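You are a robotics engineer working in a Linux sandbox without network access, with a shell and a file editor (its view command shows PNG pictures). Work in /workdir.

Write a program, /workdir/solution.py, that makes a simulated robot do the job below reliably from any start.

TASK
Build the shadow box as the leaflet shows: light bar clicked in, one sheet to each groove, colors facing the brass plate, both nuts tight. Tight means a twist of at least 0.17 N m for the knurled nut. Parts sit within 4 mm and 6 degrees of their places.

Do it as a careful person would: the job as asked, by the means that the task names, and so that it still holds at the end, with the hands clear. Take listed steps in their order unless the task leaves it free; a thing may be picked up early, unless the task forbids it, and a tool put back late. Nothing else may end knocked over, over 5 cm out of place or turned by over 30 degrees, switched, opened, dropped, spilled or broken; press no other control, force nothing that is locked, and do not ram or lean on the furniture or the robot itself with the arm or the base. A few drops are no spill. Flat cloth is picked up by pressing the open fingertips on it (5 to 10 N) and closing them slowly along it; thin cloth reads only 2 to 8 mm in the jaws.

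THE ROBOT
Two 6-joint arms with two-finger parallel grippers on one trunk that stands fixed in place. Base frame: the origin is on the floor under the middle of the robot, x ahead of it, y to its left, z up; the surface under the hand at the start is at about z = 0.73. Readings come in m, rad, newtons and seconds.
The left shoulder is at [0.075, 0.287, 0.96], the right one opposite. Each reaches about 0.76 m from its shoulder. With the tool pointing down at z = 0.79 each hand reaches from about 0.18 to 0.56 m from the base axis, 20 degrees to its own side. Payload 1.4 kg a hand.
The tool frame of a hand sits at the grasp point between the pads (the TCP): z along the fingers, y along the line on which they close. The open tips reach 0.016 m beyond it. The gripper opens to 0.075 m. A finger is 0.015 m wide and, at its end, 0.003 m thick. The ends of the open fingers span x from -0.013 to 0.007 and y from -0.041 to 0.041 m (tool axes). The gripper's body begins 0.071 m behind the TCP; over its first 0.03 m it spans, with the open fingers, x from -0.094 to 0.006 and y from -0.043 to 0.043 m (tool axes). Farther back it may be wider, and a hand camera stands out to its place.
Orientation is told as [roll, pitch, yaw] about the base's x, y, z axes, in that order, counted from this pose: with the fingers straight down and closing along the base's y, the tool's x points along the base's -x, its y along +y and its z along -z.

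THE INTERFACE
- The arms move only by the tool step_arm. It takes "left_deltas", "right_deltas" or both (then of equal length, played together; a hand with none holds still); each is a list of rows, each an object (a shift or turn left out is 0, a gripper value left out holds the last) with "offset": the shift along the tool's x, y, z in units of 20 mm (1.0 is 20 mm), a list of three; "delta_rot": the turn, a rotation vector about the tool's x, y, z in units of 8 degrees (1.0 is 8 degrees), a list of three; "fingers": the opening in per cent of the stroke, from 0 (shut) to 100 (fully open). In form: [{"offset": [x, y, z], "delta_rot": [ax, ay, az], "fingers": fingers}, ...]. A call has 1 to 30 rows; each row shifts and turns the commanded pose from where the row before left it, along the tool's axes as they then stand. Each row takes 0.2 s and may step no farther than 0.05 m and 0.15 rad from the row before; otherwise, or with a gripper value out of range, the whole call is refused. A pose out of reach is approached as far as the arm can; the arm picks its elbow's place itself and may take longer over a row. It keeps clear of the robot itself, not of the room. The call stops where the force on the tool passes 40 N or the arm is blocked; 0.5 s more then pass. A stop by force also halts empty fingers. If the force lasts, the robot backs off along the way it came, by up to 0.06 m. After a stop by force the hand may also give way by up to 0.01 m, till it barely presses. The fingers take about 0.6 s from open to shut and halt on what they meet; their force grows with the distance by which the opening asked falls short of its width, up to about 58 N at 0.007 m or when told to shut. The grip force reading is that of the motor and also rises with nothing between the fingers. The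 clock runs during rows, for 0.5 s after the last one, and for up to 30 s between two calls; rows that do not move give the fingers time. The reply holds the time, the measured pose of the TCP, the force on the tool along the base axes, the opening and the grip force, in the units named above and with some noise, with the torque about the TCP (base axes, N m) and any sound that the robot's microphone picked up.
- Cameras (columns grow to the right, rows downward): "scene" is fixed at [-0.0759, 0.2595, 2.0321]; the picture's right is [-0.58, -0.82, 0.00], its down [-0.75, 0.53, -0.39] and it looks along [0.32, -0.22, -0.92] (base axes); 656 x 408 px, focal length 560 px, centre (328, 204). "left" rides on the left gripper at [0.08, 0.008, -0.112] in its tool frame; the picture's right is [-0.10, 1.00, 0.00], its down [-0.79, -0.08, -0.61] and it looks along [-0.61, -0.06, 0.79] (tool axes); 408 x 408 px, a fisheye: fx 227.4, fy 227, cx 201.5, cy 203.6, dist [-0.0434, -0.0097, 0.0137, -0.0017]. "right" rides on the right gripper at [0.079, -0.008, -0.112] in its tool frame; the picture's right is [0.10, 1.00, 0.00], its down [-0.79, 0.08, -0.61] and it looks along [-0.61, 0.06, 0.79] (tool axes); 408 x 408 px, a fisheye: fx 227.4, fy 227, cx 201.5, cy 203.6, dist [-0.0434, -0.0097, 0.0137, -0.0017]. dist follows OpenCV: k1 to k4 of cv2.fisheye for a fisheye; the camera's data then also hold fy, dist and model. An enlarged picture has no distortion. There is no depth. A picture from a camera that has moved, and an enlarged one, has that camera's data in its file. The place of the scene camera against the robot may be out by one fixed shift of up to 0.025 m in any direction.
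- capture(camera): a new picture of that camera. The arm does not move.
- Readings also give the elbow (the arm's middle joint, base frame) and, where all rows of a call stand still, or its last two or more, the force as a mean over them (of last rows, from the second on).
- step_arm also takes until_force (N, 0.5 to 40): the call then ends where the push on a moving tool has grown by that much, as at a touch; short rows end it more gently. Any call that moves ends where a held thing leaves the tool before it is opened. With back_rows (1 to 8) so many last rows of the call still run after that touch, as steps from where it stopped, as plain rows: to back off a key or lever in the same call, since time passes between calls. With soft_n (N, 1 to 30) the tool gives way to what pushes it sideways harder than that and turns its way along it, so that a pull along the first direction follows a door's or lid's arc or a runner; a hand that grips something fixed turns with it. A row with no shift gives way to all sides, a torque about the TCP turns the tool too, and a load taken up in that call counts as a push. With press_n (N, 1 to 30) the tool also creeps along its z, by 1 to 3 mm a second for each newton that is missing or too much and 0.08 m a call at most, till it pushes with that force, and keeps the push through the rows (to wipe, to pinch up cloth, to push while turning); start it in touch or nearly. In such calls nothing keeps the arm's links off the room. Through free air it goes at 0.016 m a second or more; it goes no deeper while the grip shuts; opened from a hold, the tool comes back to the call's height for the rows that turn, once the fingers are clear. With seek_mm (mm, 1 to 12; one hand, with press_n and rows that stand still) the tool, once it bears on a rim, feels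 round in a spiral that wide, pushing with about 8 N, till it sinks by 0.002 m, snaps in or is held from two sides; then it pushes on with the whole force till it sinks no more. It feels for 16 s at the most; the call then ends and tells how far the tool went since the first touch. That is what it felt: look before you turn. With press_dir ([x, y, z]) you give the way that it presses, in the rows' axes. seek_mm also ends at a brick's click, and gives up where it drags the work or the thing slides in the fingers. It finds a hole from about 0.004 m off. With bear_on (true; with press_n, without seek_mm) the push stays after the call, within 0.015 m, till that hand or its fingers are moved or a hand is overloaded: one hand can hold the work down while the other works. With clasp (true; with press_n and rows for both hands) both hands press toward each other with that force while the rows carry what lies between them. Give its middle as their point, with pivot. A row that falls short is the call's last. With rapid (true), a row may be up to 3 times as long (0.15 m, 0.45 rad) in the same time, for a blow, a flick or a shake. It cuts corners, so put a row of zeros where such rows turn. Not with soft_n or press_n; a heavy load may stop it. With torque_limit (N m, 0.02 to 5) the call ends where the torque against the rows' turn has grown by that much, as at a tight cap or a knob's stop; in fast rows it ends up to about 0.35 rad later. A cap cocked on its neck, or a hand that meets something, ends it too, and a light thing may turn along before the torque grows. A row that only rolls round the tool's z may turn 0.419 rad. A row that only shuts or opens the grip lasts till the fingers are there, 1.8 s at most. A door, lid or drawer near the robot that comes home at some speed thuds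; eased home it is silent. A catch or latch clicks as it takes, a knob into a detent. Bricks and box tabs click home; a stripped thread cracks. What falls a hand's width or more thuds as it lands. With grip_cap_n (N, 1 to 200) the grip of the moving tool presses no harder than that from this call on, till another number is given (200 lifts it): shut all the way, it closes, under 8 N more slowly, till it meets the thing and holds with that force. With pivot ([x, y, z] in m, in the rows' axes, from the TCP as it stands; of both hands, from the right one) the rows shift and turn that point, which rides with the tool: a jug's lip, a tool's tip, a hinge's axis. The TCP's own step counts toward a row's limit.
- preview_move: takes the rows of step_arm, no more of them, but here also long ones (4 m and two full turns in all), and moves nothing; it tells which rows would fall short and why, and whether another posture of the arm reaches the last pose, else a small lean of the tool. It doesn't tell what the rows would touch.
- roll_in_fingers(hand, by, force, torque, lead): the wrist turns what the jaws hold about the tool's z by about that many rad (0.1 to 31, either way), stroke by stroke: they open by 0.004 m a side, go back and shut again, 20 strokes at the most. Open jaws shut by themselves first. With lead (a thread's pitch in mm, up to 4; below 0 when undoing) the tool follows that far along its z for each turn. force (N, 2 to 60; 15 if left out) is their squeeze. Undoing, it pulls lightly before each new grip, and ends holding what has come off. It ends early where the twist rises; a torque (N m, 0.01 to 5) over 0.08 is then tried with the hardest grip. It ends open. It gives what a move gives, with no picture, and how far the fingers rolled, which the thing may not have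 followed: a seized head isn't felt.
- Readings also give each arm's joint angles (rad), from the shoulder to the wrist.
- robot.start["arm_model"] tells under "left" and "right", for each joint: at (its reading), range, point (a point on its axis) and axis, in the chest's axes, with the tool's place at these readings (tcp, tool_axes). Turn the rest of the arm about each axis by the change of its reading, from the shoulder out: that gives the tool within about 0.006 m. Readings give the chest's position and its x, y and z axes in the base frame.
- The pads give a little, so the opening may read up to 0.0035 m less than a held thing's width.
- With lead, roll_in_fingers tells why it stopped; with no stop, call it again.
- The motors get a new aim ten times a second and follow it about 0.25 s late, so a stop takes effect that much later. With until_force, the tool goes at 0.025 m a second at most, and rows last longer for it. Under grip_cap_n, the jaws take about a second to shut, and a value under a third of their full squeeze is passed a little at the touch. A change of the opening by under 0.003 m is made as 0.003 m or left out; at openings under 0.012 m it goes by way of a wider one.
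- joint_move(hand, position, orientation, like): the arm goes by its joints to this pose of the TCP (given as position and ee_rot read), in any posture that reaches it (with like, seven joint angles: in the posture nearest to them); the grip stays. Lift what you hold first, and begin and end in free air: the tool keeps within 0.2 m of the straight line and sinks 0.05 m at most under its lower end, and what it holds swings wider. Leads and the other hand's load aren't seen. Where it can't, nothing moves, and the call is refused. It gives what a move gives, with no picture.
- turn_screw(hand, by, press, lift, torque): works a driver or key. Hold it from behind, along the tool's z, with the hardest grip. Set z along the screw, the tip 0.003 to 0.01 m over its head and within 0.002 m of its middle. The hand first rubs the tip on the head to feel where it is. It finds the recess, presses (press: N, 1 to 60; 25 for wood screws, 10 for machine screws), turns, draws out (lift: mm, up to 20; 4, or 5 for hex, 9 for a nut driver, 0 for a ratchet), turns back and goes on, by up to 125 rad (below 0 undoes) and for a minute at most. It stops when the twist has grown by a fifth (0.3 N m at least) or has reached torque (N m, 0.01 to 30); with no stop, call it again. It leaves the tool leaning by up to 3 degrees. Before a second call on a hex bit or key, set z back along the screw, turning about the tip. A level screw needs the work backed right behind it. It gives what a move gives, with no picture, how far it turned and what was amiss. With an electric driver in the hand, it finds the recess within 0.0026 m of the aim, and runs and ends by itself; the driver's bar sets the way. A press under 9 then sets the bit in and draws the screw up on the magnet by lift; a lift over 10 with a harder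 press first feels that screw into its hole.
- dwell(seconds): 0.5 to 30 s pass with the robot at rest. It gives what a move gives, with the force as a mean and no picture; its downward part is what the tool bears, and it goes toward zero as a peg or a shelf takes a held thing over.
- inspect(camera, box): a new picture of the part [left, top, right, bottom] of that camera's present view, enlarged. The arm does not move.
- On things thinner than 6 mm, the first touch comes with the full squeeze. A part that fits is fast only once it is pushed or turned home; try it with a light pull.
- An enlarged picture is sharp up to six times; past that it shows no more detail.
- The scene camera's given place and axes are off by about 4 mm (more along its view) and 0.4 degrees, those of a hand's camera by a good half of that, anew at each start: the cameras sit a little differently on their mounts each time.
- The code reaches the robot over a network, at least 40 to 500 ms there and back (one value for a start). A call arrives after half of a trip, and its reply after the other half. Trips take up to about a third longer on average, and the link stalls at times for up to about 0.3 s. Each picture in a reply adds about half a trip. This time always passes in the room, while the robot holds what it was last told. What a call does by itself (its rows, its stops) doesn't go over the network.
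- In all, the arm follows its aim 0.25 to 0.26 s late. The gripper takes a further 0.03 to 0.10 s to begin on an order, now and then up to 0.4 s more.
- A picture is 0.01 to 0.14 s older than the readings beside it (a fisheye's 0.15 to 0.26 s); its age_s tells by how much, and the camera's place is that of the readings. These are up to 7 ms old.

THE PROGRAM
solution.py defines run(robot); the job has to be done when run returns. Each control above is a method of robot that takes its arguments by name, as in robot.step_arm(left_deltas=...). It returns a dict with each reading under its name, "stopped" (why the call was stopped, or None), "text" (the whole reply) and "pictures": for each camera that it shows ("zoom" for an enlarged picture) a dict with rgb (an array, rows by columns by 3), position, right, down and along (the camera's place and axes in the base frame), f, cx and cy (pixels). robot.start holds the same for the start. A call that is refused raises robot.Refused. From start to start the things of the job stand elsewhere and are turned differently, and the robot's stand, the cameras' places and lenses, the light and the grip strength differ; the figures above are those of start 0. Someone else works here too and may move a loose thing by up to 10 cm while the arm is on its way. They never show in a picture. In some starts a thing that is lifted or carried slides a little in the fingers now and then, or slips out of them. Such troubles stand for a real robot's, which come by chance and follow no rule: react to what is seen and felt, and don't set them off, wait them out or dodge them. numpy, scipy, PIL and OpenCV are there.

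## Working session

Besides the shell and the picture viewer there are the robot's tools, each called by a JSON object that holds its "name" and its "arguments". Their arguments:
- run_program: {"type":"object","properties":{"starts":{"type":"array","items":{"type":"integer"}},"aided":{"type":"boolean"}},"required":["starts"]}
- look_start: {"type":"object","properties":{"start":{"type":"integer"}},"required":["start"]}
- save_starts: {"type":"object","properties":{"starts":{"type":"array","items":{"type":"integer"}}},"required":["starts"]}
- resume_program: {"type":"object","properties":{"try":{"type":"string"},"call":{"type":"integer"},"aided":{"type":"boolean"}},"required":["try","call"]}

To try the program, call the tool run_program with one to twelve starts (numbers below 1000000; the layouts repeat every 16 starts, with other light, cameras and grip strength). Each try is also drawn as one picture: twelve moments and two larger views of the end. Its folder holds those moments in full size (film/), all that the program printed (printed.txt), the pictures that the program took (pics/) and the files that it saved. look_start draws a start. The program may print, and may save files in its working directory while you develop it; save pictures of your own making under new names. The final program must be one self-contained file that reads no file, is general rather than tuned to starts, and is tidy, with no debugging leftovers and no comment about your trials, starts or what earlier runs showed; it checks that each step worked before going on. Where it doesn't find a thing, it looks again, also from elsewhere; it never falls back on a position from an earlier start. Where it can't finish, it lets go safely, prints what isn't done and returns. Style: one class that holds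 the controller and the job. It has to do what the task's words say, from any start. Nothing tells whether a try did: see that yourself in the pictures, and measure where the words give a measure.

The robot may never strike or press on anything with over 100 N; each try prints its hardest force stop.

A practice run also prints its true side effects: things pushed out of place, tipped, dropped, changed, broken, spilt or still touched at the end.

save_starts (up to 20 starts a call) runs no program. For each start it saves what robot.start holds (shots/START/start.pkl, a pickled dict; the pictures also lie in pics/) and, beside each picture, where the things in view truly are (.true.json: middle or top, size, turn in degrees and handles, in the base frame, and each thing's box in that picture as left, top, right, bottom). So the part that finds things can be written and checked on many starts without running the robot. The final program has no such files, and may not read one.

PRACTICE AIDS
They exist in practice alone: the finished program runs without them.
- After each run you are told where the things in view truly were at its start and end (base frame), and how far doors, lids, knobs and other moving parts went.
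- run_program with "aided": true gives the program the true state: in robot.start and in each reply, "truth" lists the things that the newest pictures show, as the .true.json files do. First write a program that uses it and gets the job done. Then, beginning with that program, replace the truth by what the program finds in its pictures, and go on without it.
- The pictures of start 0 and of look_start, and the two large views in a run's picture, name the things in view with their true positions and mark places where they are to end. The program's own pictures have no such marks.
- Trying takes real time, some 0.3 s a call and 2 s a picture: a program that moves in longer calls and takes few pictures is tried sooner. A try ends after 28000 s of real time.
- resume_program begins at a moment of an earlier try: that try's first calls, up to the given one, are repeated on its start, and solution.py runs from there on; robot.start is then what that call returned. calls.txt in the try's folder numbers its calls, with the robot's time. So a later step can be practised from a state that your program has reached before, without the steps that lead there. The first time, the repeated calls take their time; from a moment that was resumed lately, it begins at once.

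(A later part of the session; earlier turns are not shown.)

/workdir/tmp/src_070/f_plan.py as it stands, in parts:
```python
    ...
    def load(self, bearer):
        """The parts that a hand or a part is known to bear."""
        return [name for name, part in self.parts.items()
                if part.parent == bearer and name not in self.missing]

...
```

{"name": "run_program", "arguments": {"starts": [112,113,114,115,116,117,118,119,120,121,122,123], "aided": false}}

```text
start 112: the program ran to its end; ended at 1573 s after 775 calls; force stops 0; side effects: none; picture: runs/070_start112/film.png
truly, at the start (base frame, m): shadow box plinth middle [0.324, -0.066, 0.813], turned -170.0 degrees; grooved side middle [0.235, 0.145, 0.801], turned -90.0 degrees; grooved side middle [0.385, 0.145, 0.801], turned -90.0 degrees; rabbit paper-cut middle [0.312, 0.278, 0.791], turned -90.0 degrees; cat paper-cut middle [0.436, 0.278, 0.791], turned -90.0 degrees; squirrel paper-cut middle [0.188, 0.278, 0.791], turned -90.0 degrees; fir paper-cut middle [0.374, 0.278, 0.791], turned -90.0 degrees; moon paper-cut middle [0.249, 0.278, 0.791], turned -90.0 degrees; front pane middle [0.385, -0.33, 0.791], turned -92.0 degrees; back board middle [0.433, -0.332, 0.791], turned -92.0 degrees; shadow box lid middle [0.222, -0.324, 0.753], turned -92.0 degrees; light bar middle [0.329, -0.328, 0.744], turned -92.0 degrees; knurled nut middle [0.333, -0.227, 0.742], turned 88.0 degrees; knurled nut middle [0.326, -0.429, 0.742], turned 88.0 degrees; woodwork tray middle [0.305, -0.327, 0.742], turned -92.0 degrees; paper-cut tray middle [0.31, 0.24, 0.742], turned -90.0 degrees
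truly, at the end (base frame, m): shadow box plinth middle [0.299, -0.027, 0.813], turned -89.0 degrees; grooved side middle [0.297, 0.051, 0.805], turned -89.0 degrees; grooved side middle [0.3, -0.105, 0.805], turned 91.0 degrees; rabbit paper-cut middle [0.271, -0.027, 0.813], turned -89.0 degrees; cat paper-cut middle [0.284, -0.026, 0.813], turned -89.0 degrees; squirrel paper-cut middle [0.299, -0.027, 0.813], turned -89.0 degrees; fir paper-cut middle [0.313, -0.027, 0.813], turned -89.0 degrees; moon paper-cut middle [0.327, -0.027, 0.813], turned -89.0 degrees; front pane middle [0.257, -0.026, 0.813], turned -89.0 degrees; shadow box lid middle [0.299, -0.027, 0.889], turned -89.0 degrees; knurled nut middle [0.301, -0.126, 0.89], turned 104.0 degrees; knurled nut middle [0.297, 0.072, 0.89], turned -41.0 degrees; woodwork tray middle [0.305, -0.327, 0.742], turned -92.0 degrees; paper-cut tray middle [0.337, 0.239, 0.742], turned -88.0 degrees
The shadow box is built.

start 113: the program ran to its end; ended at 1683 s after 808 calls; force stops 0; side effects: none; picture: runs/070_start113/film.png
truly, at the start (base frame, m): shadow box plinth middle [0.403, -0.03, 0.813], turned 25.0 degrees; grooved side middle [0.332, 0.209, 0.801], turned -87.0 degrees; grooved side middle [0.482, 0.217, 0.801], turned -87.0 degrees; rabbit paper-cut middle [0.402, 0.346, 0.791], turned -87.0 degrees; cat paper-cut middle [0.526, 0.353, 0.791], turned -87.0 degrees; squirrel paper-cut middle [0.278, 0.339, 0.791], turned -87.0 degrees; fir paper-cut middle [0.464, 0.349, 0.791], turned -87.0 degrees; moon paper-cut middle [0.339, 0.343, 0.791], turned -87.0 degrees; front pane middle [0.487, -0.3, 0.791], turned -90.0 degrees; back board middle [0.537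, -0.3, 0.791], turned -90.0 degrees; shadow box lid middle [0.327, -0.3, 0.753], turned -90.0 degrees; light bar middle [0.434, -0.3, 0.744], turned -90.0 degrees; knurled nut middle [0.473, -0.186, 0.742], turned -141.0 degrees; knurled nut middle [0.434, -0.401, 0.742], turned 90.0 degrees; paper-cut tray middle [0.402, 0.308, 0.742], turned -87.0 degrees; woodwork tray middle [0.41, -0.3, 0.742], turned -90.0 degrees
truly, at the end (base frame, m): shadow box plinth middle [0.286, 0.004, 0.813], turned -89.0 degrees; grooved side middle [0.285, 0.082, 0.805], turned -89.0 degrees; grooved side middle [0.288, -0.074, 0.805], turned 91.0 degrees; rabbit paper-cut middle [0.259, 0.003, 0.813], turned -89.0 degrees; cat paper-cut middle [0.273, 0.006, 0.813], turned -89.0 degrees; squirrel paper-cut middle [0.287, 0.005, 0.813], turned -89.0 degrees; fir paper-cut middle [0.3, 0.004, 0.813], turned -89.0 degrees; moon paper-cut middle [0.314, 0.005, 0.813], turned -89.0 degrees; front pane middle [0.244, 0.005, 0.813], turned -89.0 degrees; shadow box lid middle [0.286, 0.005, 0.889], turned -89.0 degrees; knurled nut middle [0.285, 0.103, 0.89], turned 170.0 degrees; knurled nut middle [0.288, -0.095, 0.89], turned 11.0 degrees; paper-cut tray middle [0.402, 0.308, 0.742], turned -87.0 degrees; woodwork tray middle [0.41, -0.3, 0.742], turned -90.0 degrees
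The shadow box is built.

start 114: the program ran to its end; ended at 1578 s after 798 calls; force stops 0; side effects: none; picture: runs/070_start114/film.png
truly, at the start (base frame, m): shadow box plinth middle [0.332, -0.071, 0.813], turned -37.0 degrees; grooved side middle [0.285, 0.145, 0.801], turned -90.0 degrees; grooved side middle [0.435, 0.145, 0.801], turned -90.0 degrees; rabbit paper-cut middle [0.362, 0.278, 0.791], turned -90.0 degrees; cat paper-cut middle [0.486, 0.278, 0.791], turned -90.0 degrees; squirrel paper-cut middle [0.238, 0.278, 0.791], turned -90.0 degrees; fir paper-cut middle [0.424, 0.278, 0.791], turned -90.0 degrees; moon paper-cut middle [0.299, 0.278, 0.791], turned -90.0 degrees; front pane middle [0.431, -0.354, 0.791], turned -89.0 degrees; back board middle [0.481, -0.353, 0.791], turned -89.0 degrees; shadow box lid middle [0.272, -0.356, 0.753], turned -89.0 degrees; light bar middle [0.379, -0.355, 0.744], turned -89.0 degrees; knurled nut middle [0.44, -0.239, 0.742], turned 106.0 degrees; knurled nut middle [0.373, -0.256, 0.742], turned -40.0 degrees; woodwork tray middle [0.355, -0.355, 0.742], turned -89.0 degrees; paper-cut tray middle [0.36, 0.24, 0.742], turned -90.0 degrees
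truly, at the end (base frame, m): shadow box plinth middle [0.286, -0.032, 0.813], turned -92.0 degrees; grooved side middle [0.288, 0.046, 0.805], turned -92.0 degrees; grooved side middle [0.283, -0.11, 0.805], turned 88.0 degrees; rabbit paper-cut middle [0.258, -0.033, 0.813], turned -92.0 degrees; cat paper-cut middle [0.272, -0.03, 0.813], turned -92.0 degrees; squirrel paper-cut middle [0.286, -0.033, 0.813], turned -92.0 degrees; fir paper-cut middle [0.3, -0.032, 0.813], turned -92.0 degrees; moon paper-cut middle [0.314, -0.034, 0.813], turned -92.0 degrees; front pane middle [0.244, -0.028, 0.813], turned -92.0 degrees; shadow box lid middle [0.286, -0.032, 0.889], turned -92.0 degrees; knurled nut middle [0.289, 0.067, 0.89], turned 22.0 degrees; knurled nut middle [0.283, -0.131, 0.89], turned -39.0 degrees; woodwork tray middle [0.355, -0.355, 0.742], turned -89.0 degrees; paper-cut tray middle [0.36, 0.24, 0.742], turned -90.0 degrees
The shadow box is built.

start 115: the program ran to its end; ended at 1491 s after 800 calls; force stops 0; side effects: none; picture: runs/070_start115/film.png
truly, at the start (base frame, m): shadow box plinth middle [0.367, -0.042, 0.813], turned 25.0 degrees; grooved side middle [0.335, 0.145, 0.801], turned -90.0 degrees; grooved side middle [0.485, 0.145, 0.801], turned -90.0 degrees; rabbit paper-cut middle [0.412, 0.278, 0.791], turned -90.0 degrees; cat paper-cut middle [0.536, 0.278, 0.791], turned -90.0 degrees; squirrel paper-cut middle [0.288, 0.278, 0.791], turned -90.0 degrees; fir paper-cut middle [0.474, 0.278, 0.791], turned -90.0 degrees; moon paper-cut middle [0.349, 0.278, 0.791], turned -90.0 degrees; front pane middle [0.489, -0.35, 0.791], turned -90.0 degrees; back board middle [0.539, -0.35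, 0.791], turned -90.0 degrees; shadow box lid middle [0.327, -0.35, 0.753], turned -90.0 degrees; light bar middle [0.434, -0.35, 0.744], turned -90.0 degrees; knurled nut middle [0.503, -0.236, 0.742], turned -97.0 degrees; knurled nut middle [0.434, -0.451, 0.742], turned 90.0 degrees; paper-cut tray middle [0.41, 0.24, 0.742], turned -90.0 degrees; woodwork tray middle [0.41, -0.35, 0.742], turned -90.0 degrees
truly, at the end (base frame, m): shadow box plinth middle [0.289, -0.032, 0.813], turned -90.0 degrees; grooved side middle [0.29, 0.046, 0.805], turned -90.0 degrees; grooved side middle [0.289, -0.11, 0.805], turned 90.0 degrees; rabbit paper-cut middle [0.261, -0.032, 0.813], turned -90.0 degrees; cat paper-cut middle [0.275, -0.031, 0.813], turned -90.0 degrees; squirrel paper-cut middle [0.29, -0.032, 0.813], turned -90.0 degrees; fir paper-cut middle [0.303, -0.03, 0.813], turned -90.0 degrees; moon paper-cut middle [0.317, -0.033, 0.813], turned -90.0 degrees; front pane middle [0.248, -0.03, 0.813], turned -90.0 degrees; shadow box lid middle [0.289, -0.033, 0.889], turned -90.0 degrees; knurled nut middle [0.29, 0.067, 0.89], turned 119.0 degrees; knurled nut middle [0.289, -0.131, 0.89], turned 61.0 degrees; woodwork tray middle [0.41, -0.35, 0.742], turned -90.0 degrees; paper-cut tray middle [0.41, 0.24, 0.742], turned -90.0 degrees
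The shadow box is built.

start 116: the program ran to its end; ended at 1554 s after 834 calls; force stops 0; side effects: none; picture: runs/070_start116/film.png
truly, at the start (base frame, m): shadow box plinth middle [0.405, 0.002, 0.813], turned 42.0 degrees; grooved side middle [0.385, 0.195, 0.801], turned -90.0 degrees; grooved side middle [0.535, 0.195, 0.801], turned -90.0 degrees; rabbit paper-cut middle [0.462, 0.328, 0.791], turned -90.0 degrees; cat paper-cut middle [0.586, 0.328, 0.791], turned -90.0 degrees; squirrel paper-cut middle [0.338, 0.328, 0.791], turned -90.0 degrees; fir paper-cut middle [0.524, 0.328, 0.791], turned -90.0 degrees; moon paper-cut middle [0.399, 0.328, 0.791], turned -90.0 degrees; front pane middle [0.537, -0.3, 0.791], turned -90.0 degrees; back board middle [0.587, -0.3, 0.791], turned -90.0 degrees; shadow box lid middle [0.377, -0.3, 0.753], turned -90.0 degrees; light bar middle [0.484, -0.3, 0.744], turned -90.0 degrees; knurled nut middle [0.499, -0.186, 0.742], turned -105.0 degrees; knurled nut middle [0.484, -0.401, 0.742], turned 90.0 degrees; paper-cut tray middle [0.46, 0.29, 0.742], turned -90.0 degrees; woodwork tray middle [0.46, -0.3, 0.742], turned -90.0 degrees
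truly, at the end (base frame, m): shadow box plinth middle [0.329, -0.003, 0.813], turned -91.0 degrees; grooved side middle [0.33, 0.075, 0.805], turned -91.0 degrees; grooved side middle [0.327, -0.081, 0.805], turned 89.0 degrees; rabbit paper-cut middle [0.3, -0.003, 0.813], turned -91.0 degrees; cat paper-cut middle [0.315, -0.002, 0.813], turned -91.0 degrees; squirrel paper-cut middle [0.328, -0.002, 0.813], turned -91.0 degrees; fir paper-cut middle [0.343, -0.003, 0.813], turned -91.0 degrees; moon paper-cut middle [0.356, -0.004, 0.813], turned -91.0 degrees; front pane middle [0.286, -0.002, 0.813], turned -91.0 degrees; back board middle [0.37, -0.004, 0.813], turned -91.0 degrees; shadow box lid middle [0.329, -0.002, 0.889], turned -91.0 degrees; knurled nut middle [0.33, 0.096, 0.89], turned 131.0 degrees; knurled nut middle [0.327, -0.102, 0.89], turned 11.0 degrees; paper-cut tray middle [0.453, 0.29, 0.742], turned -90.0 degrees; woodwork tray middle [0.457, -0.3, 0.742], turned -90.0 degrees
The shadow box is built.

start 117: the program ran to its end; ended at 1588 s after 767 calls; force stops 0; side effects: none; picture: runs/070_start117/film.png
truly, at the start (base frame, m): shadow box plinth middle [0.32, -0.131, 0.813], turned -32.0 degrees; grooved side middle [0.285, 0.095, 0.801], turned -90.0 degrees; grooved side middle [0.435, 0.095, 0.801], turned -90.0 degrees; rabbit paper-cut middle [0.362, 0.228, 0.791], turned -90.0 degrees; cat paper-cut middle [0.486, 0.228, 0.791], turned -90.0 degrees; squirrel paper-cut middle [0.238, 0.228, 0.791], turned -90.0 degrees; fir paper-cut middle [0.424, 0.228, 0.791], turned -90.0 degrees; moon paper-cut middle [0.299, 0.228, 0.791], turned -90.0 degrees; front pane middle [0.436, -0.4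, 0.791], turned -90.0 degrees; back board middle [0.486, -0.4, 0.791], turned -90.0 degrees; shadow box lid middle [0.277, -0.4, 0.753], turned -90.0 degrees; light bar middle [0.384, -0.4, 0.744], turned -90.0 degrees; knurled nut middle [0.384, -0.299, 0.742], turned 90.0 degrees; knurled nut middle [0.375, -0.514, 0.742], turned 14.0 degrees; woodwork tray middle [0.36, -0.4, 0.742], turned -90.0 degrees; paper-cut tray middle [0.36, 0.19, 0.742], turned -90.0 degrees
truly, at the end (base frame, m): shadow box plinth middle [0.277, -0.082, 0.813], turned -90.0 degrees; grooved side middle [0.277, -0.004, 0.805], turned -90.0 degrees; grooved side middle [0.278, -0.16, 0.805], turned 90.0 degrees; rabbit paper-cut middle [0.25, -0.083, 0.813], turned -90.0 degrees; cat paper-cut middle [0.263, -0.081, 0.813], turned -90.0 degrees; squirrel paper-cut middle [0.277, -0.083, 0.813], turned -90.0 degrees; fir paper-cut middle [0.292, -0.082, 0.813], turned -90.0 degrees; moon paper-cut middle [0.305, -0.08, 0.813], turned -90.0 degrees; front pane middle [0.235, -0.083, 0.813], turned -90.0 degrees; shadow box lid middle [0.277, -0.082, 0.889], turned -90.0 degrees; knurled nut middle [0.277, 0.017, 0.89], turned -7.0 degrees; knurled nut middle [0.278, -0.181, 0.89], turned 102.0 degrees; woodwork tray middle [0.36, -0.4, 0.742], turned -90.0 degrees; paper-cut tray middle [0.36, 0.19, 0.742], turned -90.0 degrees
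The shadow box is built.

start 118: the program ran to its end; ended at 1575 s after 749 calls; force stops 0; side effects: none; picture: runs/070_start118/film.png
truly, at the start (base frame, m): shadow box plinth middle [0.401, 0.011, 0.813], turned -28.0 degrees; grooved side middle [0.335, 0.195, 0.801], turned -90.0 degrees; grooved side middle [0.485, 0.195, 0.801], turned -90.0 degrees; rabbit paper-cut middle [0.412, 0.328, 0.791], turned -90.0 degrees; cat paper-cut middle [0.536, 0.328, 0.791], turned -90.0 degrees; squirrel paper-cut middle [0.288, 0.328, 0.791], turned -90.0 degrees; fir paper-cut middle [0.474, 0.328, 0.791], turned -90.0 degrees; moon paper-cut middle [0.349, 0.328, 0.791], turned -90.0 degrees; front pane middle [0.487, -0.3, 0.791], turned -89.0 degrees; back board middle [0.537, -0.299, 0.791], turned -89.0 degrees; shadow box lid middle [0.324, -0.304, 0.753], turned -89.0 degrees; light bar middle [0.431, -0.302, 0.744], turned -89.0 degrees; knurled nut middle [0.469, -0.193, 0.742], turned -141.0 degrees; knurled nut middle [0.433, -0.403, 0.742], turned 91.0 degrees; paper-cut tray middle [0.41, 0.29, 0.742], turned -90.0 degrees; woodwork tray middle [0.407, -0.302, 0.742], turned -89.0 degrees
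truly, at the end (base frame, m): shadow box plinth middle [0.299, 0.002, 0.813], turned -89.0 degrees; grooved side middle [0.298, 0.08, 0.805], turned -89.0 degrees; grooved side middle [0.301, -0.076, 0.805], turned 91.0 degrees; rabbit paper-cut middle [0.271, 0.002, 0.813], turned -89.0 degrees; cat paper-cut middle [0.286, 0.002, 0.813], turned -89.0 degrees; squirrel paper-cut middle [0.299, 0.002, 0.813], turned -89.0 degrees; fir paper-cut middle [0.313, 0.002, 0.813], turned -89.0 degrees; moon paper-cut middle [0.328, 0.002, 0.813], turned -89.0 degrees; front pane middle [0.257, 0.001, 0.813], turned -89.0 degrees; shadow box lid middle [0.299, 0.002, 0.889], turned -89.0 degrees; knurled nut middle [0.298, 0.101, 0.89], turned 167.0 degrees; knurled nut middle [0.301, -0.097, 0.89], turned 27.0 degrees; woodwork tray middle [0.407, -0.302, 0.742], turned -89.0 degrees; paper-cut tray middle [0.41, 0.29, 0.742], turned -90.0 degrees
The shadow box is built.

start 119: the program ran to its end; ended at 1457 s after 788 calls; force stops 0; side effects: none; picture: runs/070_start119/film.png
truly, at the start (base frame, m): shadow box plinth middle [0.451, -0.071, 0.813], turned 87.0 degrees; grooved side middle [0.331, 0.113, 0.801], turned -86.0 degrees; grooved side middle [0.481, 0.123, 0.801], turned -86.0 degrees; rabbit paper-cut middle [0.399, 0.251, 0.791], turned -86.0 degrees; cat paper-cut middle [0.523, 0.259, 0.791], turned -86.0 degrees; squirrel paper-cut middle [0.275, 0.242, 0.791], turned -86.0 degrees; fir paper-cut middle [0.461, 0.255, 0.791], turned -86.0 degrees; moon paper-cut middle [0.336, 0.246, 0.791], turned -86.0 degrees; front pane middle [0.489, -0.4, 0.791], turned -90.0 degrees; back board middle [0.539, -0.4, 0.791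], turned -90.0 degrees; shadow box lid middle [0.327, -0.4, 0.753], turned -90.0 degrees; light bar middle [0.434, -0.4, 0.744], turned -90.0 degrees; knurled nut middle [0.529, -0.293, 0.742], turned 24.0 degrees; knurled nut middle [0.464, -0.299, 0.742], turned 4.0 degrees; paper-cut tray middle [0.399, 0.213, 0.742], turned -86.0 degrees; woodwork tray middle [0.41, -0.4, 0.742], turned -90.0 degrees
truly, at the end (base frame, m): shadow box plinth middle [0.287, -0.068, 0.813], turned -92.0 degrees; grooved side middle [0.289, 0.01, 0.805], turned -92.0 degrees; grooved side middle [0.285, -0.146, 0.805], turned 88.0 degrees; rabbit paper-cut middle [0.26, -0.067, 0.813], turned -92.0 degrees; cat paper-cut middle [0.274, -0.068, 0.813], turned -91.0 degrees; squirrel paper-cut middle [0.288, -0.068, 0.813], turned -91.0 degrees; fir paper-cut middle [0.301, -0.069, 0.813], turned -92.0 degrees; moon paper-cut middle [0.315, -0.069, 0.813], turned -92.0 degrees; front pane middle [0.245, -0.065, 0.813], turned -91.0 degrees; shadow box lid middle [0.287, -0.068, 0.889], turned -92.0 degrees; knurled nut middle [0.29, 0.031, 0.89], turned -102.0 degrees; knurled nut middle [0.284, -0.167, 0.89], turned 2.0 degrees; woodwork tray middle [0.41, -0.4, 0.742], turned -90.0 degrees; paper-cut tray middle [0.4, 0.213, 0.742], turned -86.0 degrees
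The shadow box is built.

start 120: the program ran to its end; ended at 1668 s after 833 calls; force stops 0; side effects: none; picture: runs/070_start120/film.png
truly, at the start (base frame, m): shadow box plinth middle [0.328, -0.025, 0.813], turned 76.0 degrees; grooved side middle [0.28, 0.162, 0.801], turned -89.0 degrees; grooved side middle [0.43, 0.164, 0.801], turned -89.0 degrees; rabbit paper-cut middle [0.355, 0.296, 0.791], turned -89.0 degrees; cat paper-cut middle [0.479, 0.298, 0.791], turned -89.0 degrees; squirrel paper-cut middle [0.227, 0.294, 0.791], turned -89.0 degrees; fir paper-cut middle [0.417, 0.297, 0.791], turned -89.0 degrees; moon paper-cut middle [0.292, 0.295, 0.791], turned -89.0 degrees; front pane middle [0.439, -0.35, 0.791], turned -90.0 degrees; back board middle [0.489, -0.35, 0.791], turned -90.0 degrees; shadow box lid middle [0.277, -0.35, 0.753], turned -90.0 degrees; light bar middle [0.384, -0.35, 0.744], turned -90.0 degrees; knurled nut middle [0.384, -0.249, 0.742], turned 90.0 degrees; knurled nut middle [0.455, -0.456, 0.742], turned 55.0 degrees; woodwork tray middle [0.36, -0.35, 0.742], turned -90.0 degrees; paper-cut tray middle [0.353, 0.258, 0.742], turned -89.0 degrees
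truly, at the end (base frame, m): shadow box plinth middle [0.297, -0.025, 0.813], turned -90.0 degrees; grooved side middle [0.297, 0.053, 0.805], turned -90.0 degrees; grooved side middle [0.296, -0.103, 0.805], turned 90.0 degrees; rabbit paper-cut middle [0.269, -0.026, 0.813], turned -90.0 degrees; cat paper-cut middle [0.282, -0.026, 0.813], turned -90.0 degrees; squirrel paper-cut middle [0.297, -0.025, 0.813], turned -90.0 degrees; fir paper-cut middle [0.311, -0.027, 0.813], turned -90.0 degrees; moon paper-cut middle [0.324, -0.025, 0.813], turned -90.0 degrees; front pane middle [0.255, -0.024, 0.813], turned -90.0 degrees; shadow box lid middle [0.297, -0.026, 0.889], turned -90.0 degrees; knurled nut middle [0.297, 0.074, 0.89], turned 13.0 degrees; knurled nut middle [0.296, -0.124, 0.89], turned 29.0 degrees; woodwork tray middle [0.36, -0.35, 0.742], turned -90.0 degrees; paper-cut tray middle [0.353, 0.258, 0.742], turned -89.0 degrees
The shadow box is built.

start 121: the program ran to its end; ended at 1809 s after 863 calls; force stops 0; side effects: none; picture: runs/070_start121/film.png
truly, at the start (base frame, m): shadow box plinth middle [0.303, 0.01, 0.813], turned -6.0 degrees; grooved side middle [0.235, 0.195, 0.801], turned -90.0 degrees; grooved side middle [0.385, 0.195, 0.801], turned -90.0 degrees; rabbit paper-cut middle [0.312, 0.328, 0.791], turned -90.0 degrees; cat paper-cut middle [0.436, 0.328, 0.791], turned -90.0 degrees; squirrel paper-cut middle [0.188, 0.328, 0.791], turned -90.0 degrees; fir paper-cut middle [0.374, 0.328, 0.791], turned -90.0 degrees; moon paper-cut middle [0.249, 0.328, 0.791], turned -90.0 degrees; front pane middle [0.385, -0.288, 0.791], turned -90.0 degrees; back board middle [0.435,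 -0.289, 0.791], turned -90.0 degrees; shadow box lid middle [0.222, -0.287, 0.753], turned -90.0 degrees; light bar middle [0.315, -0.265, 0.739], turned 87.0 degrees; knurled nut middle [0.431, -0.402, 0.742], turned -17.0 degrees; knurled nut middle [0.328, -0.389, 0.742], turned 90.0 degrees; woodwork tray middle [0.305, -0.288, 0.742], turned -90.0 degrees; paper-cut tray middle [0.31, 0.29, 0.742], turned -90.0 degrees
truly, at the end (base frame, m): shadow box plinth middle [0.28, 0.001, 0.813], turned -90.0 degrees; grooved side middle [0.279, 0.079, 0.805], turned -90.0 degrees; grooved side middle [0.281, -0.077, 0.805], turned 90.0 degrees; rabbit paper-cut middle [0.252, 0.001, 0.813], turned -89.0 degrees; cat paper-cut middle [0.266, 0.001, 0.813], turned -89.0 degrees; front pane middle [0.238, 0.004, 0.813], turned -89.0 degrees; shadow box lid middle [0.281, 0.001, 0.889], turned -89.0 degrees; knurled nut middle [0.279, 0.1, 0.89], turned -61.0 degrees; woodwork tray middle [0.305, -0.288, 0.742], turned -90.0 degrees; paper-cut tray middle [0.33, 0.289, 0.742], turned -89.0 degrees
Setback: the left nut is not where it was.
The shadow box is built.

start 122: the program ran to its end; ended at 1741 s after 899 calls; force stops 0; side effects: none; picture: runs/070_start122/film.png
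truly, at the start (base frame, m): shadow box plinth middle [0.48, -0.045, 0.813], turned 77.0 degrees; grooved side middle [0.385, 0.145, 0.801], turned -90.0 degrees; grooved side middle [0.535, 0.145, 0.801], turned -90.0 degrees; rabbit paper-cut middle [0.462, 0.278, 0.791], turned -90.0 degrees; cat paper-cut middle [0.586, 0.278, 0.791], turned -90.0 degrees; squirrel paper-cut middle [0.338, 0.278, 0.791], turned -90.0 degrees; fir paper-cut middle [0.524, 0.278, 0.791], turned -90.0 degrees; moon paper-cut middle [0.399, 0.278, 0.791], turned -90.0 degrees; front pane middle [0.539, -0.35, 0.791], turned -90.0 degrees; back board middle [0.589, -0.35, 0.791], turned -90.0 degrees; shadow box lid middle [0.377, -0.35, 0.753], turned -90.0 degrees; light bar middle [0.484, -0.35, 0.744], turned -90.0 degrees; knurled nut middle [0.559, -0.242, 0.742], turned -30.0 degrees; knurled nut middle [0.484, -0.451, 0.742], turned 90.0 degrees; paper-cut tray middle [0.46, 0.24, 0.742], turned -90.0 degrees; woodwork tray middle [0.46, -0.35, 0.742], turned -90.0 degrees
truly, at the end (base frame, m): shadow box plinth middle [0.331, -0.031, 0.813], turned -89.0 degrees; grooved side middle [0.333, -0.109, 0.805], turned 91.0 degrees; rabbit paper-cut middle [0.303, -0.032, 0.813], turned -89.0 degrees; cat paper-cut middle [0.317, -0.03, 0.813], turned -89.0 degrees; squirrel paper-cut middle [0.332, -0.031, 0.813], turned -89.0 degrees; fir paper-cut middle [0.345, -0.03, 0.813], turned -89.0 degrees; moon paper-cut middle [0.36, -0.031, 0.813], turned -89.0 degrees; front pane middle [0.289, -0.031, 0.813], turned -89.0 degrees; shadow box lid middle [0.331, -0.032, 0.889], turned -89.0 degrees; knurled nut middle [0.33, 0.068, 0.89], turned -141.0 degrees; knurled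 nut middle [0.333, -0.13, 0.89], turned 21.0 degrees; woodwork tray middle [0.458, -0.352, 0.742], turned -90.0 degrees; paper-cut tray middle [0.46, 0.239, 0.742], turned -90.0 degrees
The shadow box is built.

start 123: the program ran to its end; ended at 1705 s after 854 calls; force stops 0; side effects: none; picture: runs/070_start123/film.png
truly, at the start (base frame, m): shadow box plinth middle [0.46, 0.08, 0.813], turned -168.0 degrees; grooved side middle [0.381, 0.257, 0.801], turned -90.0 degrees; grooved side middle [0.531, 0.258, 0.801], turned -90.0 degrees; rabbit paper-cut middle [0.457, 0.39, 0.791], turned -90.0 degrees; cat paper-cut middle [0.582, 0.391, 0.791], turned -90.0 degrees; squirrel paper-cut middle [0.334, 0.39, 0.791], turned -90.0 degrees; fir paper-cut middle [0.519, 0.391, 0.791], turned -90.0 degrees; moon paper-cut middle [0.395, 0.39, 0.791], turned -90.0 degrees; front pane middle [0.539, -0.25, 0.791], turned -90.0 degrees; back board middle [0.589, -0.25, 0.791], turned -90.0 degrees; shadow box lid middle [0.377, -0.25, 0.753], turned -90.0 degrees; light bar middle [0.484, -0.25, 0.744], turned -90.0 degrees; knurled nut middle [0.467, -0.145, 0.742], turned 157.0 degrees; knurled nut middle [0.513, -0.355, 0.742], turned 90.0 degrees; paper-cut tray middle [0.456, 0.352, 0.742], turned -90.0 degrees; woodwork tray middle [0.46, -0.25, 0.742], turned -90.0 degrees
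truly, at the end (base frame, m): shadow box plinth middle [0.326, 0.029, 0.813], turned -88.0 degrees; grooved side middle [0.323, 0.107, 0.805], turned -87.0 degrees; grooved side middle [0.33, -0.049, 0.805], turned 92.0 degrees; rabbit paper-cut middle [0.298, 0.028, 0.813], turned -87.0 degrees; cat paper-cut middle [0.313, 0.028, 0.813], turned -87.0 degrees; squirrel paper-cut middle [0.327, 0.029, 0.813], turned -87.0 degrees; fir paper-cut middle [0.34, 0.029, 0.813], turned -88.0 degrees; moon paper-cut middle [0.354, 0.029, 0.813], turned -87.0 degrees; front pane middle [0.285, 0.029, 0.813], turned -87.0 degrees; shadow box lid middle [0.326, 0.029, 0.889], turned -88.0 degrees; knurled nut middle [0.33, -0.07, 0.89], turned 75.0 degrees; paper-cut tray middle [0.449, 0.349, 0.742], turned -91.0 degrees; woodwork tray middle [0.457, -0.249, 0.742], turned -90.0 degrees
The shadow box is built.
```

```bash
cd /workdir && ls runs/070_start121 && ls runs/070_start121/film && ls runs/070_start121/pics | wc -l && tail -30 runs/070_start121/calls.txt | cut -c1-220 && grep -n "def tighten_nuts" -B75 -A28 src/j_steps.py
```

```text
calls.txt
film
film.png
pics
printed.txt
solution.py
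00_0s.png
01_52s.png
02_104s.png
03_155s.png
04_258s.png
05_403s.png
06_628s.png
07_820s.png
08_1014s.png
09_1188s.png
10_1471s.png
11_1809s.png
476
834 1756.7 s step_arm
835 1757.9 s step_arm
836 1759.2 s step_arm
837 1760.4 s step_arm
838 1761.6 s step_arm
839 1762.8 s step_arm
840 1764.0 s step_arm
841 1766.4 s step_arm
842 1772.2 s step_arm
843 1773.2 s step_arm
844 1779.5 s step_arm
845 1779.8 s inspect
846 1782.1 s step_arm
847 1782.4 s inspect
848 1784.4 s step_arm
849 1785.6 s step_arm
850 1787.3 s step_arm
851 1788.6 s step_arm
852 1789.9 s step_arm
853 1791.1 s step_arm
854 1792.3 s step_arm
855 1793.5 s step_arm
856 1794.7 s step_arm
857 1796.0 s step_arm
858 1797.2 s step_arm
859 1798.4 s step_arm
860 1799.6 s step_arm
861 1800.8 s step_arm
862 1803.2 s step_arm
863 1809.0 s step_arm
131-    def sweep(self, hand, name):
132-        """The hand's turns, clockwise, for the longest stroke that it can make on a nut."""
133-        yaws = np.arange(105, -106, -7.5) * DEG - HANDS[hand] * 45 * DEG
134-        fine = [self.reaches(hand, self.round_nut(name, yaw), 0.06) for yaw in yaws]
135-        return max(np.split(yaws, np.flatnonzero(np.diff(fine)) + 1)[not fine[0]::2], key=len)
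136-
137-    def wind_back(self, hand, name, yaw):
138-        """Turns the open hand round a nut for a new stroke; returns its height over the lid."""
139-        now = self.facing(hand)
140-        turns = np.linspace(now, yaw, int(abs(yaw - now) / 0.135) + 2)[1:]
141-        self.glide(hand, *[self.round_nut(name, a) for a in turns], pace=0.05)
142-        self.sight_nut(hand, name)
143-        self.glide(hand, self.round_nut(name, yaw))
144-        return self.parts[name].pose[2, 3] - LID_TOP
145-
146-    def sight_nut(self, hand, name):
147-        """Measures a nut on its rod, if it can be against the box."""
148-        self.loosen("plinth", spread(1.5, 1.5, yaw=1))
149-        self.loosen(name, spread(z=0.25))
150-        picture = self.photo(hand, carry(self.where(name), 5 * NUT.corners))
151-        if not any(self.see(picture, name, *others, strays=[("plinth", spread(6, 6, yaw=3))])
152-                   for others in (self.woodwork("plinth"), [])):
153-            raise Setback(f"the {name} is not seen on its rod", "plinth")
154-
155-    def twist(self, hand, name):
156-        """Turns a nut on in small steps, and tells if it takes the twist that is asked for."""
157-        proofs = 0
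158-        for yaw in self.facing(hand) - np.arange(1, 26) * 3 * DEG:
159-            pose = self.round_nut(name, yaw)
160-            if proofs == 3 or not self.reaches(hand, pose, 0.02):
161-                break
162-            self.glide(hand, pose, pace=0.05, free=False, push=-BEARING * Z)
163-            proofs += self.reply[hand + "_torque"][2] > TIGHT + WRIST_FRICTION
164-        return proofs >= 2
165-
166-    def stroke(self, hand, name, yaws, seating):
167-        """Turns a nut on; returns the angle and whether it is tight.
168-
169-        While the nut seats, the hand bears down on it, which keeps the box from turning along.
170-        """
171-        self.grip(hand, 0)
172-        start, tight = self.facing(hand), False
173-        if self.holds(hand, name):
174-            try:
175-                self.play(hand, [self.arms[hand].wish] * 3, free=False, push=-BEARING * Z * seating)
176-                self.glide(hand, *[self.round_nut(name, yaw) for yaw in yaws], pace=0.05,
177-                           free=False, push=self.arms[hand].push, torque_limit=1.5 * TIGHT)
178-            except Setback:
179-                tight = seating and self.holds(hand, name) and self.twist(hand, name)
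180-        angle = start - self.facing(hand)
181-        self.relax(hand)
182-        self.grip(hand, 38 * MM)
183-        self.parts[name].pose = lifted(self.parts[name].pose, -angle / (2 * np.pi) * PITCH)
184-        return angle, tight
185-
186-    def screw(self, hand, slack=-np.inf):
187-        """Turns a nut till it is tight or stands a given slack over the lid; returns the angle."""
188-        name, total = NUTS[hand], 0
189-        self.begin(name, hand)
190-        yaws = self.sweep(hand, name)
191-        if np.linalg.norm((self.where(hand) - self.round_nut(name, 0))[:3, 3]) > 8 * MM:
192-            self.grip(hand, 38 * MM)
193-            self.travel(hand, lifted(self.round_nut(name, yaws[0]), 0.025))
194-            self.sight_nut(hand, name)
195-        for _ in range(int(70 / (yaws[0] - yaws[-1]))):
196-            height = self.wind_back(hand, name, yaws[0])
197-            done = height < slack
198-            if not done:
199-                angle, done = self.stroke(hand, name, yaws, height < 3 * MM)
200-                total += angle
201-            if done:
202-                self.rise(hand, 0.03)
203-                return total
204-        raise Setback(f"the {name} does not come tight")
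205-
206:    def tighten_nuts(self):
207-        """Goes from nut to nut, as one may ease the other, till one is found tight as it stands."""
208-        for count, hand in enumerate([*HANDS] * 4):
209-            if self.screw(hand) < 65 * DEG and count >= 2:
210-                return
211-        raise Setback("the nuts do not stay tight")
```

View /workdir/runs/070_start121/film.png

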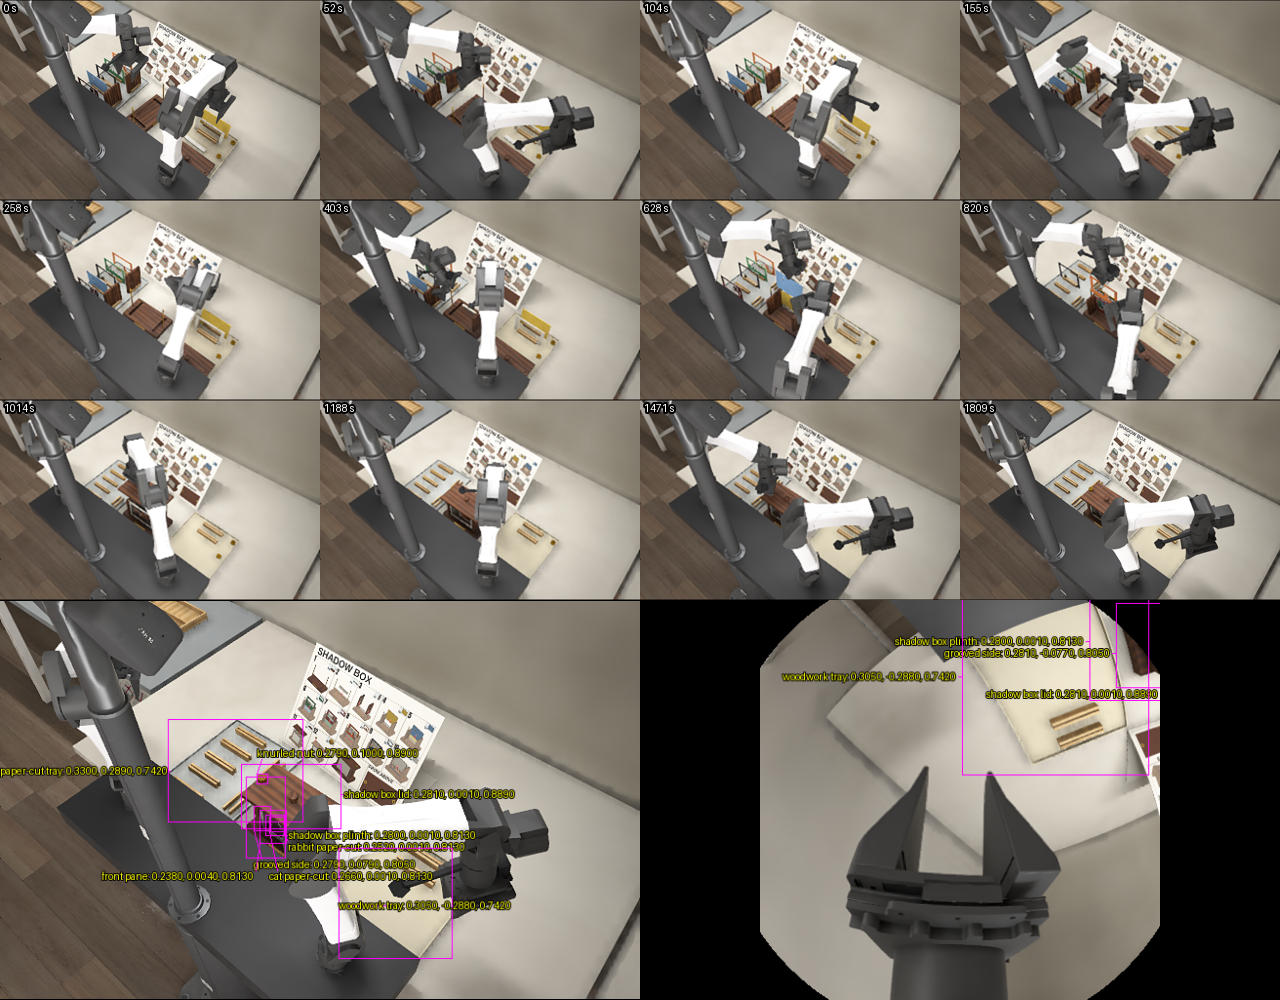

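```bash
cd /workdir && ls runs/070_start121/pics | tail -8; cat runs/070_start121/pics/$(ls runs/070_start121/pics | grep json | tail -1); echo; cat runs/070_start121/printed.txt | head; sed -n 1,130p src/j_steps.py
```

```text
870_zoom.json
870_zoom.png
880_zoom.json
880_zoom.png
910_zoom.json
910_zoom.png
912_zoom.json
912_zoom.png
{"position": [0.2271, 0.0376, 1.0211], "right": [-0.7619, 0.6472, 0.0238], "down": [0.5319, 0.6043, 0.5933], "along": [0.3696, 0.4647, -0.8047], "f": 284.0, "cx": 200.6, "cy": 192.8, "age_s": 0.188}
Setback: the left nut is not where it was.
The shadow box is built.

    # ------------------------------------------------------------ the leaflet's steps

    def fit_bar(self):
        def plans(_):
            return [(tilt / 50 + abs(x) / 500, pinch((x, 0, 9), yaw, tilt * DEG),
                     spot(0, 35 * MM, 22 * MM, way)) for x, yaw, tilt, way
                    in product((-20, 0, 20), (0, np.pi), (0, 10, 20), (0, np.pi))]

        name = "light bar"
        self.begin(name)
        if self.parts[name].parent == "wood tray":
            self.fetch_tray("right", 0)
        lying = [spin(-X * np.pi / 2) @ pinch((x, -9, -2.8), yaw, tilt * DEG)
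                 for tilt in (0, 10) for x in both(35) for yaw in (0, np.pi)]
        hand, place = self.take(name, "right", plans, 22 * MM, 0.04, lying)
        self.bring(hand, name, place, 4.5 * MM, fan(45, 30) * HANDS[hand])
        self.clicked = False
        self.enter(hand, name, place, 4.5 * MM)
        for force in (8, 14, 20, 26, 32):
            self.press(hand, name, place, force)
            if self.clicked:
                self.let_go(hand, name, place, 14 * MM, spread(0.3, 0.3, 1))
                return self.stand_back(OTHER[hand])
        self.let_go(hand, name, lifted(place, 2 * MM), 14 * MM, spread(0.5, 0.5, 1))
        raise Setback("the light bar has not clicked")

    def take_to(self, hand, name, plans, gap, height, makeshift):
        """Gets a part into one given hand; the other may have to stand it on the box first."""
        first, place = self.take(name, hand, plans, gap, height, makeshift)
        if first == hand:
            return place
        self.set_down(first, name, place, gap)
        return self.take(name, hand, plans, gap, height)[1]

    def fit_side(self, hand):
        def plans(taker):
            slot = spot(-78.25 * MM * side, 0, 8 * MM, np.pi / 2 * (1 - side))
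            halts = [spot(x * MM * side, y * MM, 26 * MM, side * np.pi / 2)
                     for x, y in ((0, 0), (0, -30), (15, -40))]
            return [(abs(tilt) / 40 + k / 10,
                     pinch((0, 21 * HANDS[taker], 110), 90 * DEG * HANDS[taker], tilt * DEG), place)
                    for tilt in (-10, 0, 10, 20, 30)
                    for k, place in enumerate([slot] if taker == hand else halts)]

        name, side = hand + " side", HANDS[hand]
        place = self.take_to(hand, name, plans, 26 * MM, 0.05, edge_pinches(50, 107, np.pi / 2))
        self.bring(hand, name, place, 18 * MM, fan(60, 60) * side)
        self.enter(hand, name, place, 18 * MM, -50 * MM * side * Y, [4])
        for force in (4, 10, 20):
            if self.press(hand, name, place, force) < 1.5 * MM:
                break
        self.sight_load(name)
        self.confirm(name, place, 10 * MM, 8 * MM)
        self.leave(hand, name, place, 21 * MM, spread(0.3, 0.3, 0.3, 0.1, 0.12, 0.2))

    def sort_trays(self):
        for hand, nearest in (("left", 0.345), ("right", 0)):
            self.begin(TRAYS[hand], hand)
            self.fetch_tray(hand, nearest)
            self.sort_sheets(hand)

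    def fit_sheet(self, name):
        def plans(taker):
            yaw = np.pi / 2 * (1 - HANDS[taker])
            return [(abs(x) / 500 + tilt / 200, pinch((x, 0, 100), yaw, tilt * DEG), place)
                    for x in (-30, -15, 0, 15, 30) for tilt in range(0, 41, 5)]

        place = spot(0, (3 - list(SHEETS).index(name)) * 14 * MM, 26 * MM)
        hand, _ = self.take(name, "left", plans, 20 * MM, 0.122, edge_pinches(76.4, 100))
        self.bring(hand, name, place, 114 * MM, np.r_[fan(35, 30), fan(130, 15)] * HANDS[hand])
        self.enter(hand, name, place, 114 * MM, stages=[98, 75, 1])
        self.sight_load(name)
        self.confirm(name, place, 10 * MM, 8 * MM)
        self.leave(hand, name, place, 7 * MM, spread(2, 0.5, 0.5, 0.3, 0.3, 0.3))

    def fit_lid(self):
        """A lid that is on the rods already is not lifted again, as it would jam on them."""
        def plans(_):
            standing = np.pi * round(heading(self.parts[name].pose) / np.pi)
            return [(abs(yaw % 180 - 90) / -300 + tilt / 30,
                     pinch((0, 0, 21), yaw * DEG, tilt * DEG), spot(z=140 * MM, yaw=way))
                    for yaw in range(0, 360, 15) for tilt in (0, 10)
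                    for way in ([standing] if threaded else (0, np.pi))]

        name, threaded = "lid", self.parts["lid"].parent == "plinth"
        hand, place = self.take(name, "right", plans, 36 * MM, 0 if threaded else 0.05)
        if threaded:
            self.post_cameras(hand, name, place, fan(60, 60) * HANDS[hand])
        else:
            self.bring(hand, name, place, 27 * MM, fan(60, 60) * HANDS[hand])
            self.enter(hand, name, place, 27 * MM, stages=[12])
        self.stir(hand, name, place)
        self.leave(hand, name, place, 34 * MM, spread(0.5, 0.5, 0.3, 0.2, 0.2, 0.3))

    def start_nut(self, hand):
        """Slips a nut over a rod, down to where the thread begins."""
        def plans(taker):
            here = heading(self.where(name))
            skew = here - heading(self.where("plinth"))
            targets = [(-99, 0)] if taker == hand else [(-35, -35), (0, -42)]
            lasts = (-45, -30, -60) if taker == hand else (60, 45, 75, 90)
            return [(0.1 * k + tilt / 20,
                     pinch((0, 0, 3 + tilt / 10), first * DEG - here, tilt * DEG),
                     spot(x * MM * side, y * MM, LID_TOP, (last * side - first) * DEG + skew))
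                    for first in range(-90, 91, 15) for tilt in (0, 25)
                    for k, last in enumerate(lasts) for x, y in targets]

        name, side = NUTS[hand], HANDS[hand]
        rolled = [spot(z=7.5 * MM, yaw=a * DEG) @ spin(X * np.pi / 2) @ pinch(0 * Z, yaw * DEG)
                  for a in range(0, 360, 15) for yaw in range(0, 360, 90)]
        place = self.take_to(hand, name, plans, 35 * MM, 0.04, rolled)
        self.bring(hand, name, place, 15 * MM)
        self.enter(hand, name, place, 15 * MM)
        if self.press(hand, name, place, 0) < 2.5 * MM:
            self.parts[name].pose = self.parts[name].pose @ spot(z=14 * MM) @ spin(X * np.pi)
            self.toppled.add(name)
            raise Setback(f"the {name} passes the thread, so it is upside down")
        self.relax(hand)
        self.put(name, lifted(place, 6 * MM), spread(0.3, 0.3, 0.6), "plinth")
        self.grip(hand, 38 * MM)

    def round_nut(self, name, yaw):
        return frame(self.where(name)[:3, 3]) @ pinch((0, 0, 4), yaw)

    def facing(self, hand):
        """The hand's turn about the upright, counted so that it does not jump within its range."""
        middle = -HANDS[hand] * 45 * DEG
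        return middle + wrap(heading(self.where(hand) @ frame(rotation=DOWN)) - middle)
```

```bash
cd /workdir && cat > tmp/endcheck.py <<'E'
import sys,glob,json,numpy as np,cv2
P={112:(.299,-.027),113:(.286,.004),114:(.286,-.032),115:(.289,-.032),116:(.329,-.003),117:(.277,-.082),118:(.299,.002),119:(.287,-.068),120:(.297,-.025),121:(.28,.001),122:(.331,-.031),123:(.326,.029)}
def pics(s):
    out=[]
    for f in sorted(glob.glob(f'runs/070_start{s}/pics/*_zoom.json'),key=lambda f:int(f.split('/')[-1].split('_')[0])):
        d=json.load(open(f));out.append((f[:-4]+'png',np.array(d['position']),np.array(d['along']),d))
    return out
def miss(p,t):
    v=t-p[1];return np.linalg.norm(v-p[2]*(v@p[2])),np.linalg.norm(v)
def tile(p,label,n=300):
    im=cv2.resize(cv2.imread(p[0]),(n,n),interpolation=cv2.INTER_AREA)
    cv2.putText(im,label+' #'+p[0].split('/')[-1].split('_')[0],(3,14),0,.45,(0,255,255),1);return im
rows=[]
for s in map(int,sys.argv[1:]):
    ps=pics(s);x,y=P[s];row=[]
    at=[k for k,p in enumerate(ps) if miss(p,np.array([x,y,.83]))[0]<.07]
    nut={sg:[k for k,p in enumerate(ps) if miss(p,np.array([x,y+sg*.099,.89]))[0]<.03 and miss(p,np.array([x,y+sg*.099,.89]))[1]<.19] for sg in(-1,1)}
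    # the last long run of pictures of the right tray before the nuts is the fetching of the lid
    tray=[k for k,p in enumerate(ps) if (p[1]+p[2]*(.76-p[1][2])/p[2][2])[1]<y-.2 and .3*len(ps)<k]
    groups=np.split(tray,np.flatnonzero(np.diff(tray)>6)+1)
    print(s,len(ps),[(int(g[0]),int(g[-1])) for g in groups if len(g)])
    rows.append((s,ps,at,nut,groups))
import pickle;pickle.dump(rows,open('tmp/ec.pkl','wb'))
E
python3 tmp/endcheck.py 112 113 114 115 116 117 118 119 120 121 122 123
```

```text
112 193 [(59, 65), (83, 100), (107, 109), (116, 118), (125, 127), (134, 155), (168, 169)]
113 213 [(72, 73), (83, 89), (104, 120), (127, 129), (136, 138), (145, 147), (154, 177)]
114 223 [(67, 83), (90, 96), (111, 139), (146, 148), (155, 157), (164, 187)]
115 201 [(66, 72), (87, 112), (119, 121), (128, 130), (137, 165)]
116 196 [(59, 63), (81, 97), (104, 106), (113, 115), (122, 124), (131, 154), (193, 195)]
117 192 [(62, 68), (83, 99), (106, 108), (115, 117), (124, 126), (133, 156), (170, 170)]
118 181 [(55, 57), (72, 88), (95, 106), (113, 115), (122, 145)]
119 191 [(61, 70), (85, 110), (117, 119), (126, 155), (167, 168)]
120 194 [(62, 68), (83, 99), (107, 109), (116, 118), (125, 127), (134, 157), (171, 171)]
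121 229 [(79, 85), (103, 119), (126, 128), (135, 137), (144, 146), (153, 176), (189, 204)]
122 237 [(72, 72), (83, 104), (122, 165), (172, 195), (234, 236)]
123 211 [(70, 76), (96, 112), (119, 121), (128, 130), (146, 169), (208, 210)]
```

```bash
cd /workdir && cat > tmp/ec2.py <<'E'
import pickle,numpy as np,cv2,sys
rows=pickle.load(open('tmp/ec.pkl','rb'))
def tile(p,label,n):
    im=cv2.resize(cv2.imread(p[0]),(n,n),interpolation=cv2.INTER_AREA)
    cv2.putText(im,label,(3,14),0,.45,(0,255,255),1);return im
def grid(t,c):
    t=t+[t[0]*0]*(-len(t)%c);cv2.imwrite('tmp/m.png',np.vstack([np.hstack(t[k:k+c]) for k in range(0,len(t),c)]))
if sys.argv[1]=='nuts':
    grid([tile(ps[nut[sg][-1]],'%d %s %d/%d'%(s,'R' if sg<0 else 'L',nut[sg][-1],len(ps)),250) for s,ps,at,nut,g in rows for sg in(-1,1)],6)
elif sys.argv[1]=='seq':
    s,ps,*_=[r for r in rows if r[0]==int(sys.argv[2])][0]
    grid([tile(ps[k],str(k),170) for k in range(int(sys.argv[3]),int(sys.argv[4]))],9)
else:
    d={r[0]:r[1] for r in rows}
    grid([tile(d[int(a.split(':')[0])][int(a.split(':')[1])],a,int(sys.argv[2])) for a in sys.argv[4:]],int(sys.argv[3]))
E
python3 tmp/ec2.py nuts && cp tmp/m.png tmp/m_nuts.png && python3 tmp/ec2.py seq 121 150 177
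```

```text
(no output)
```

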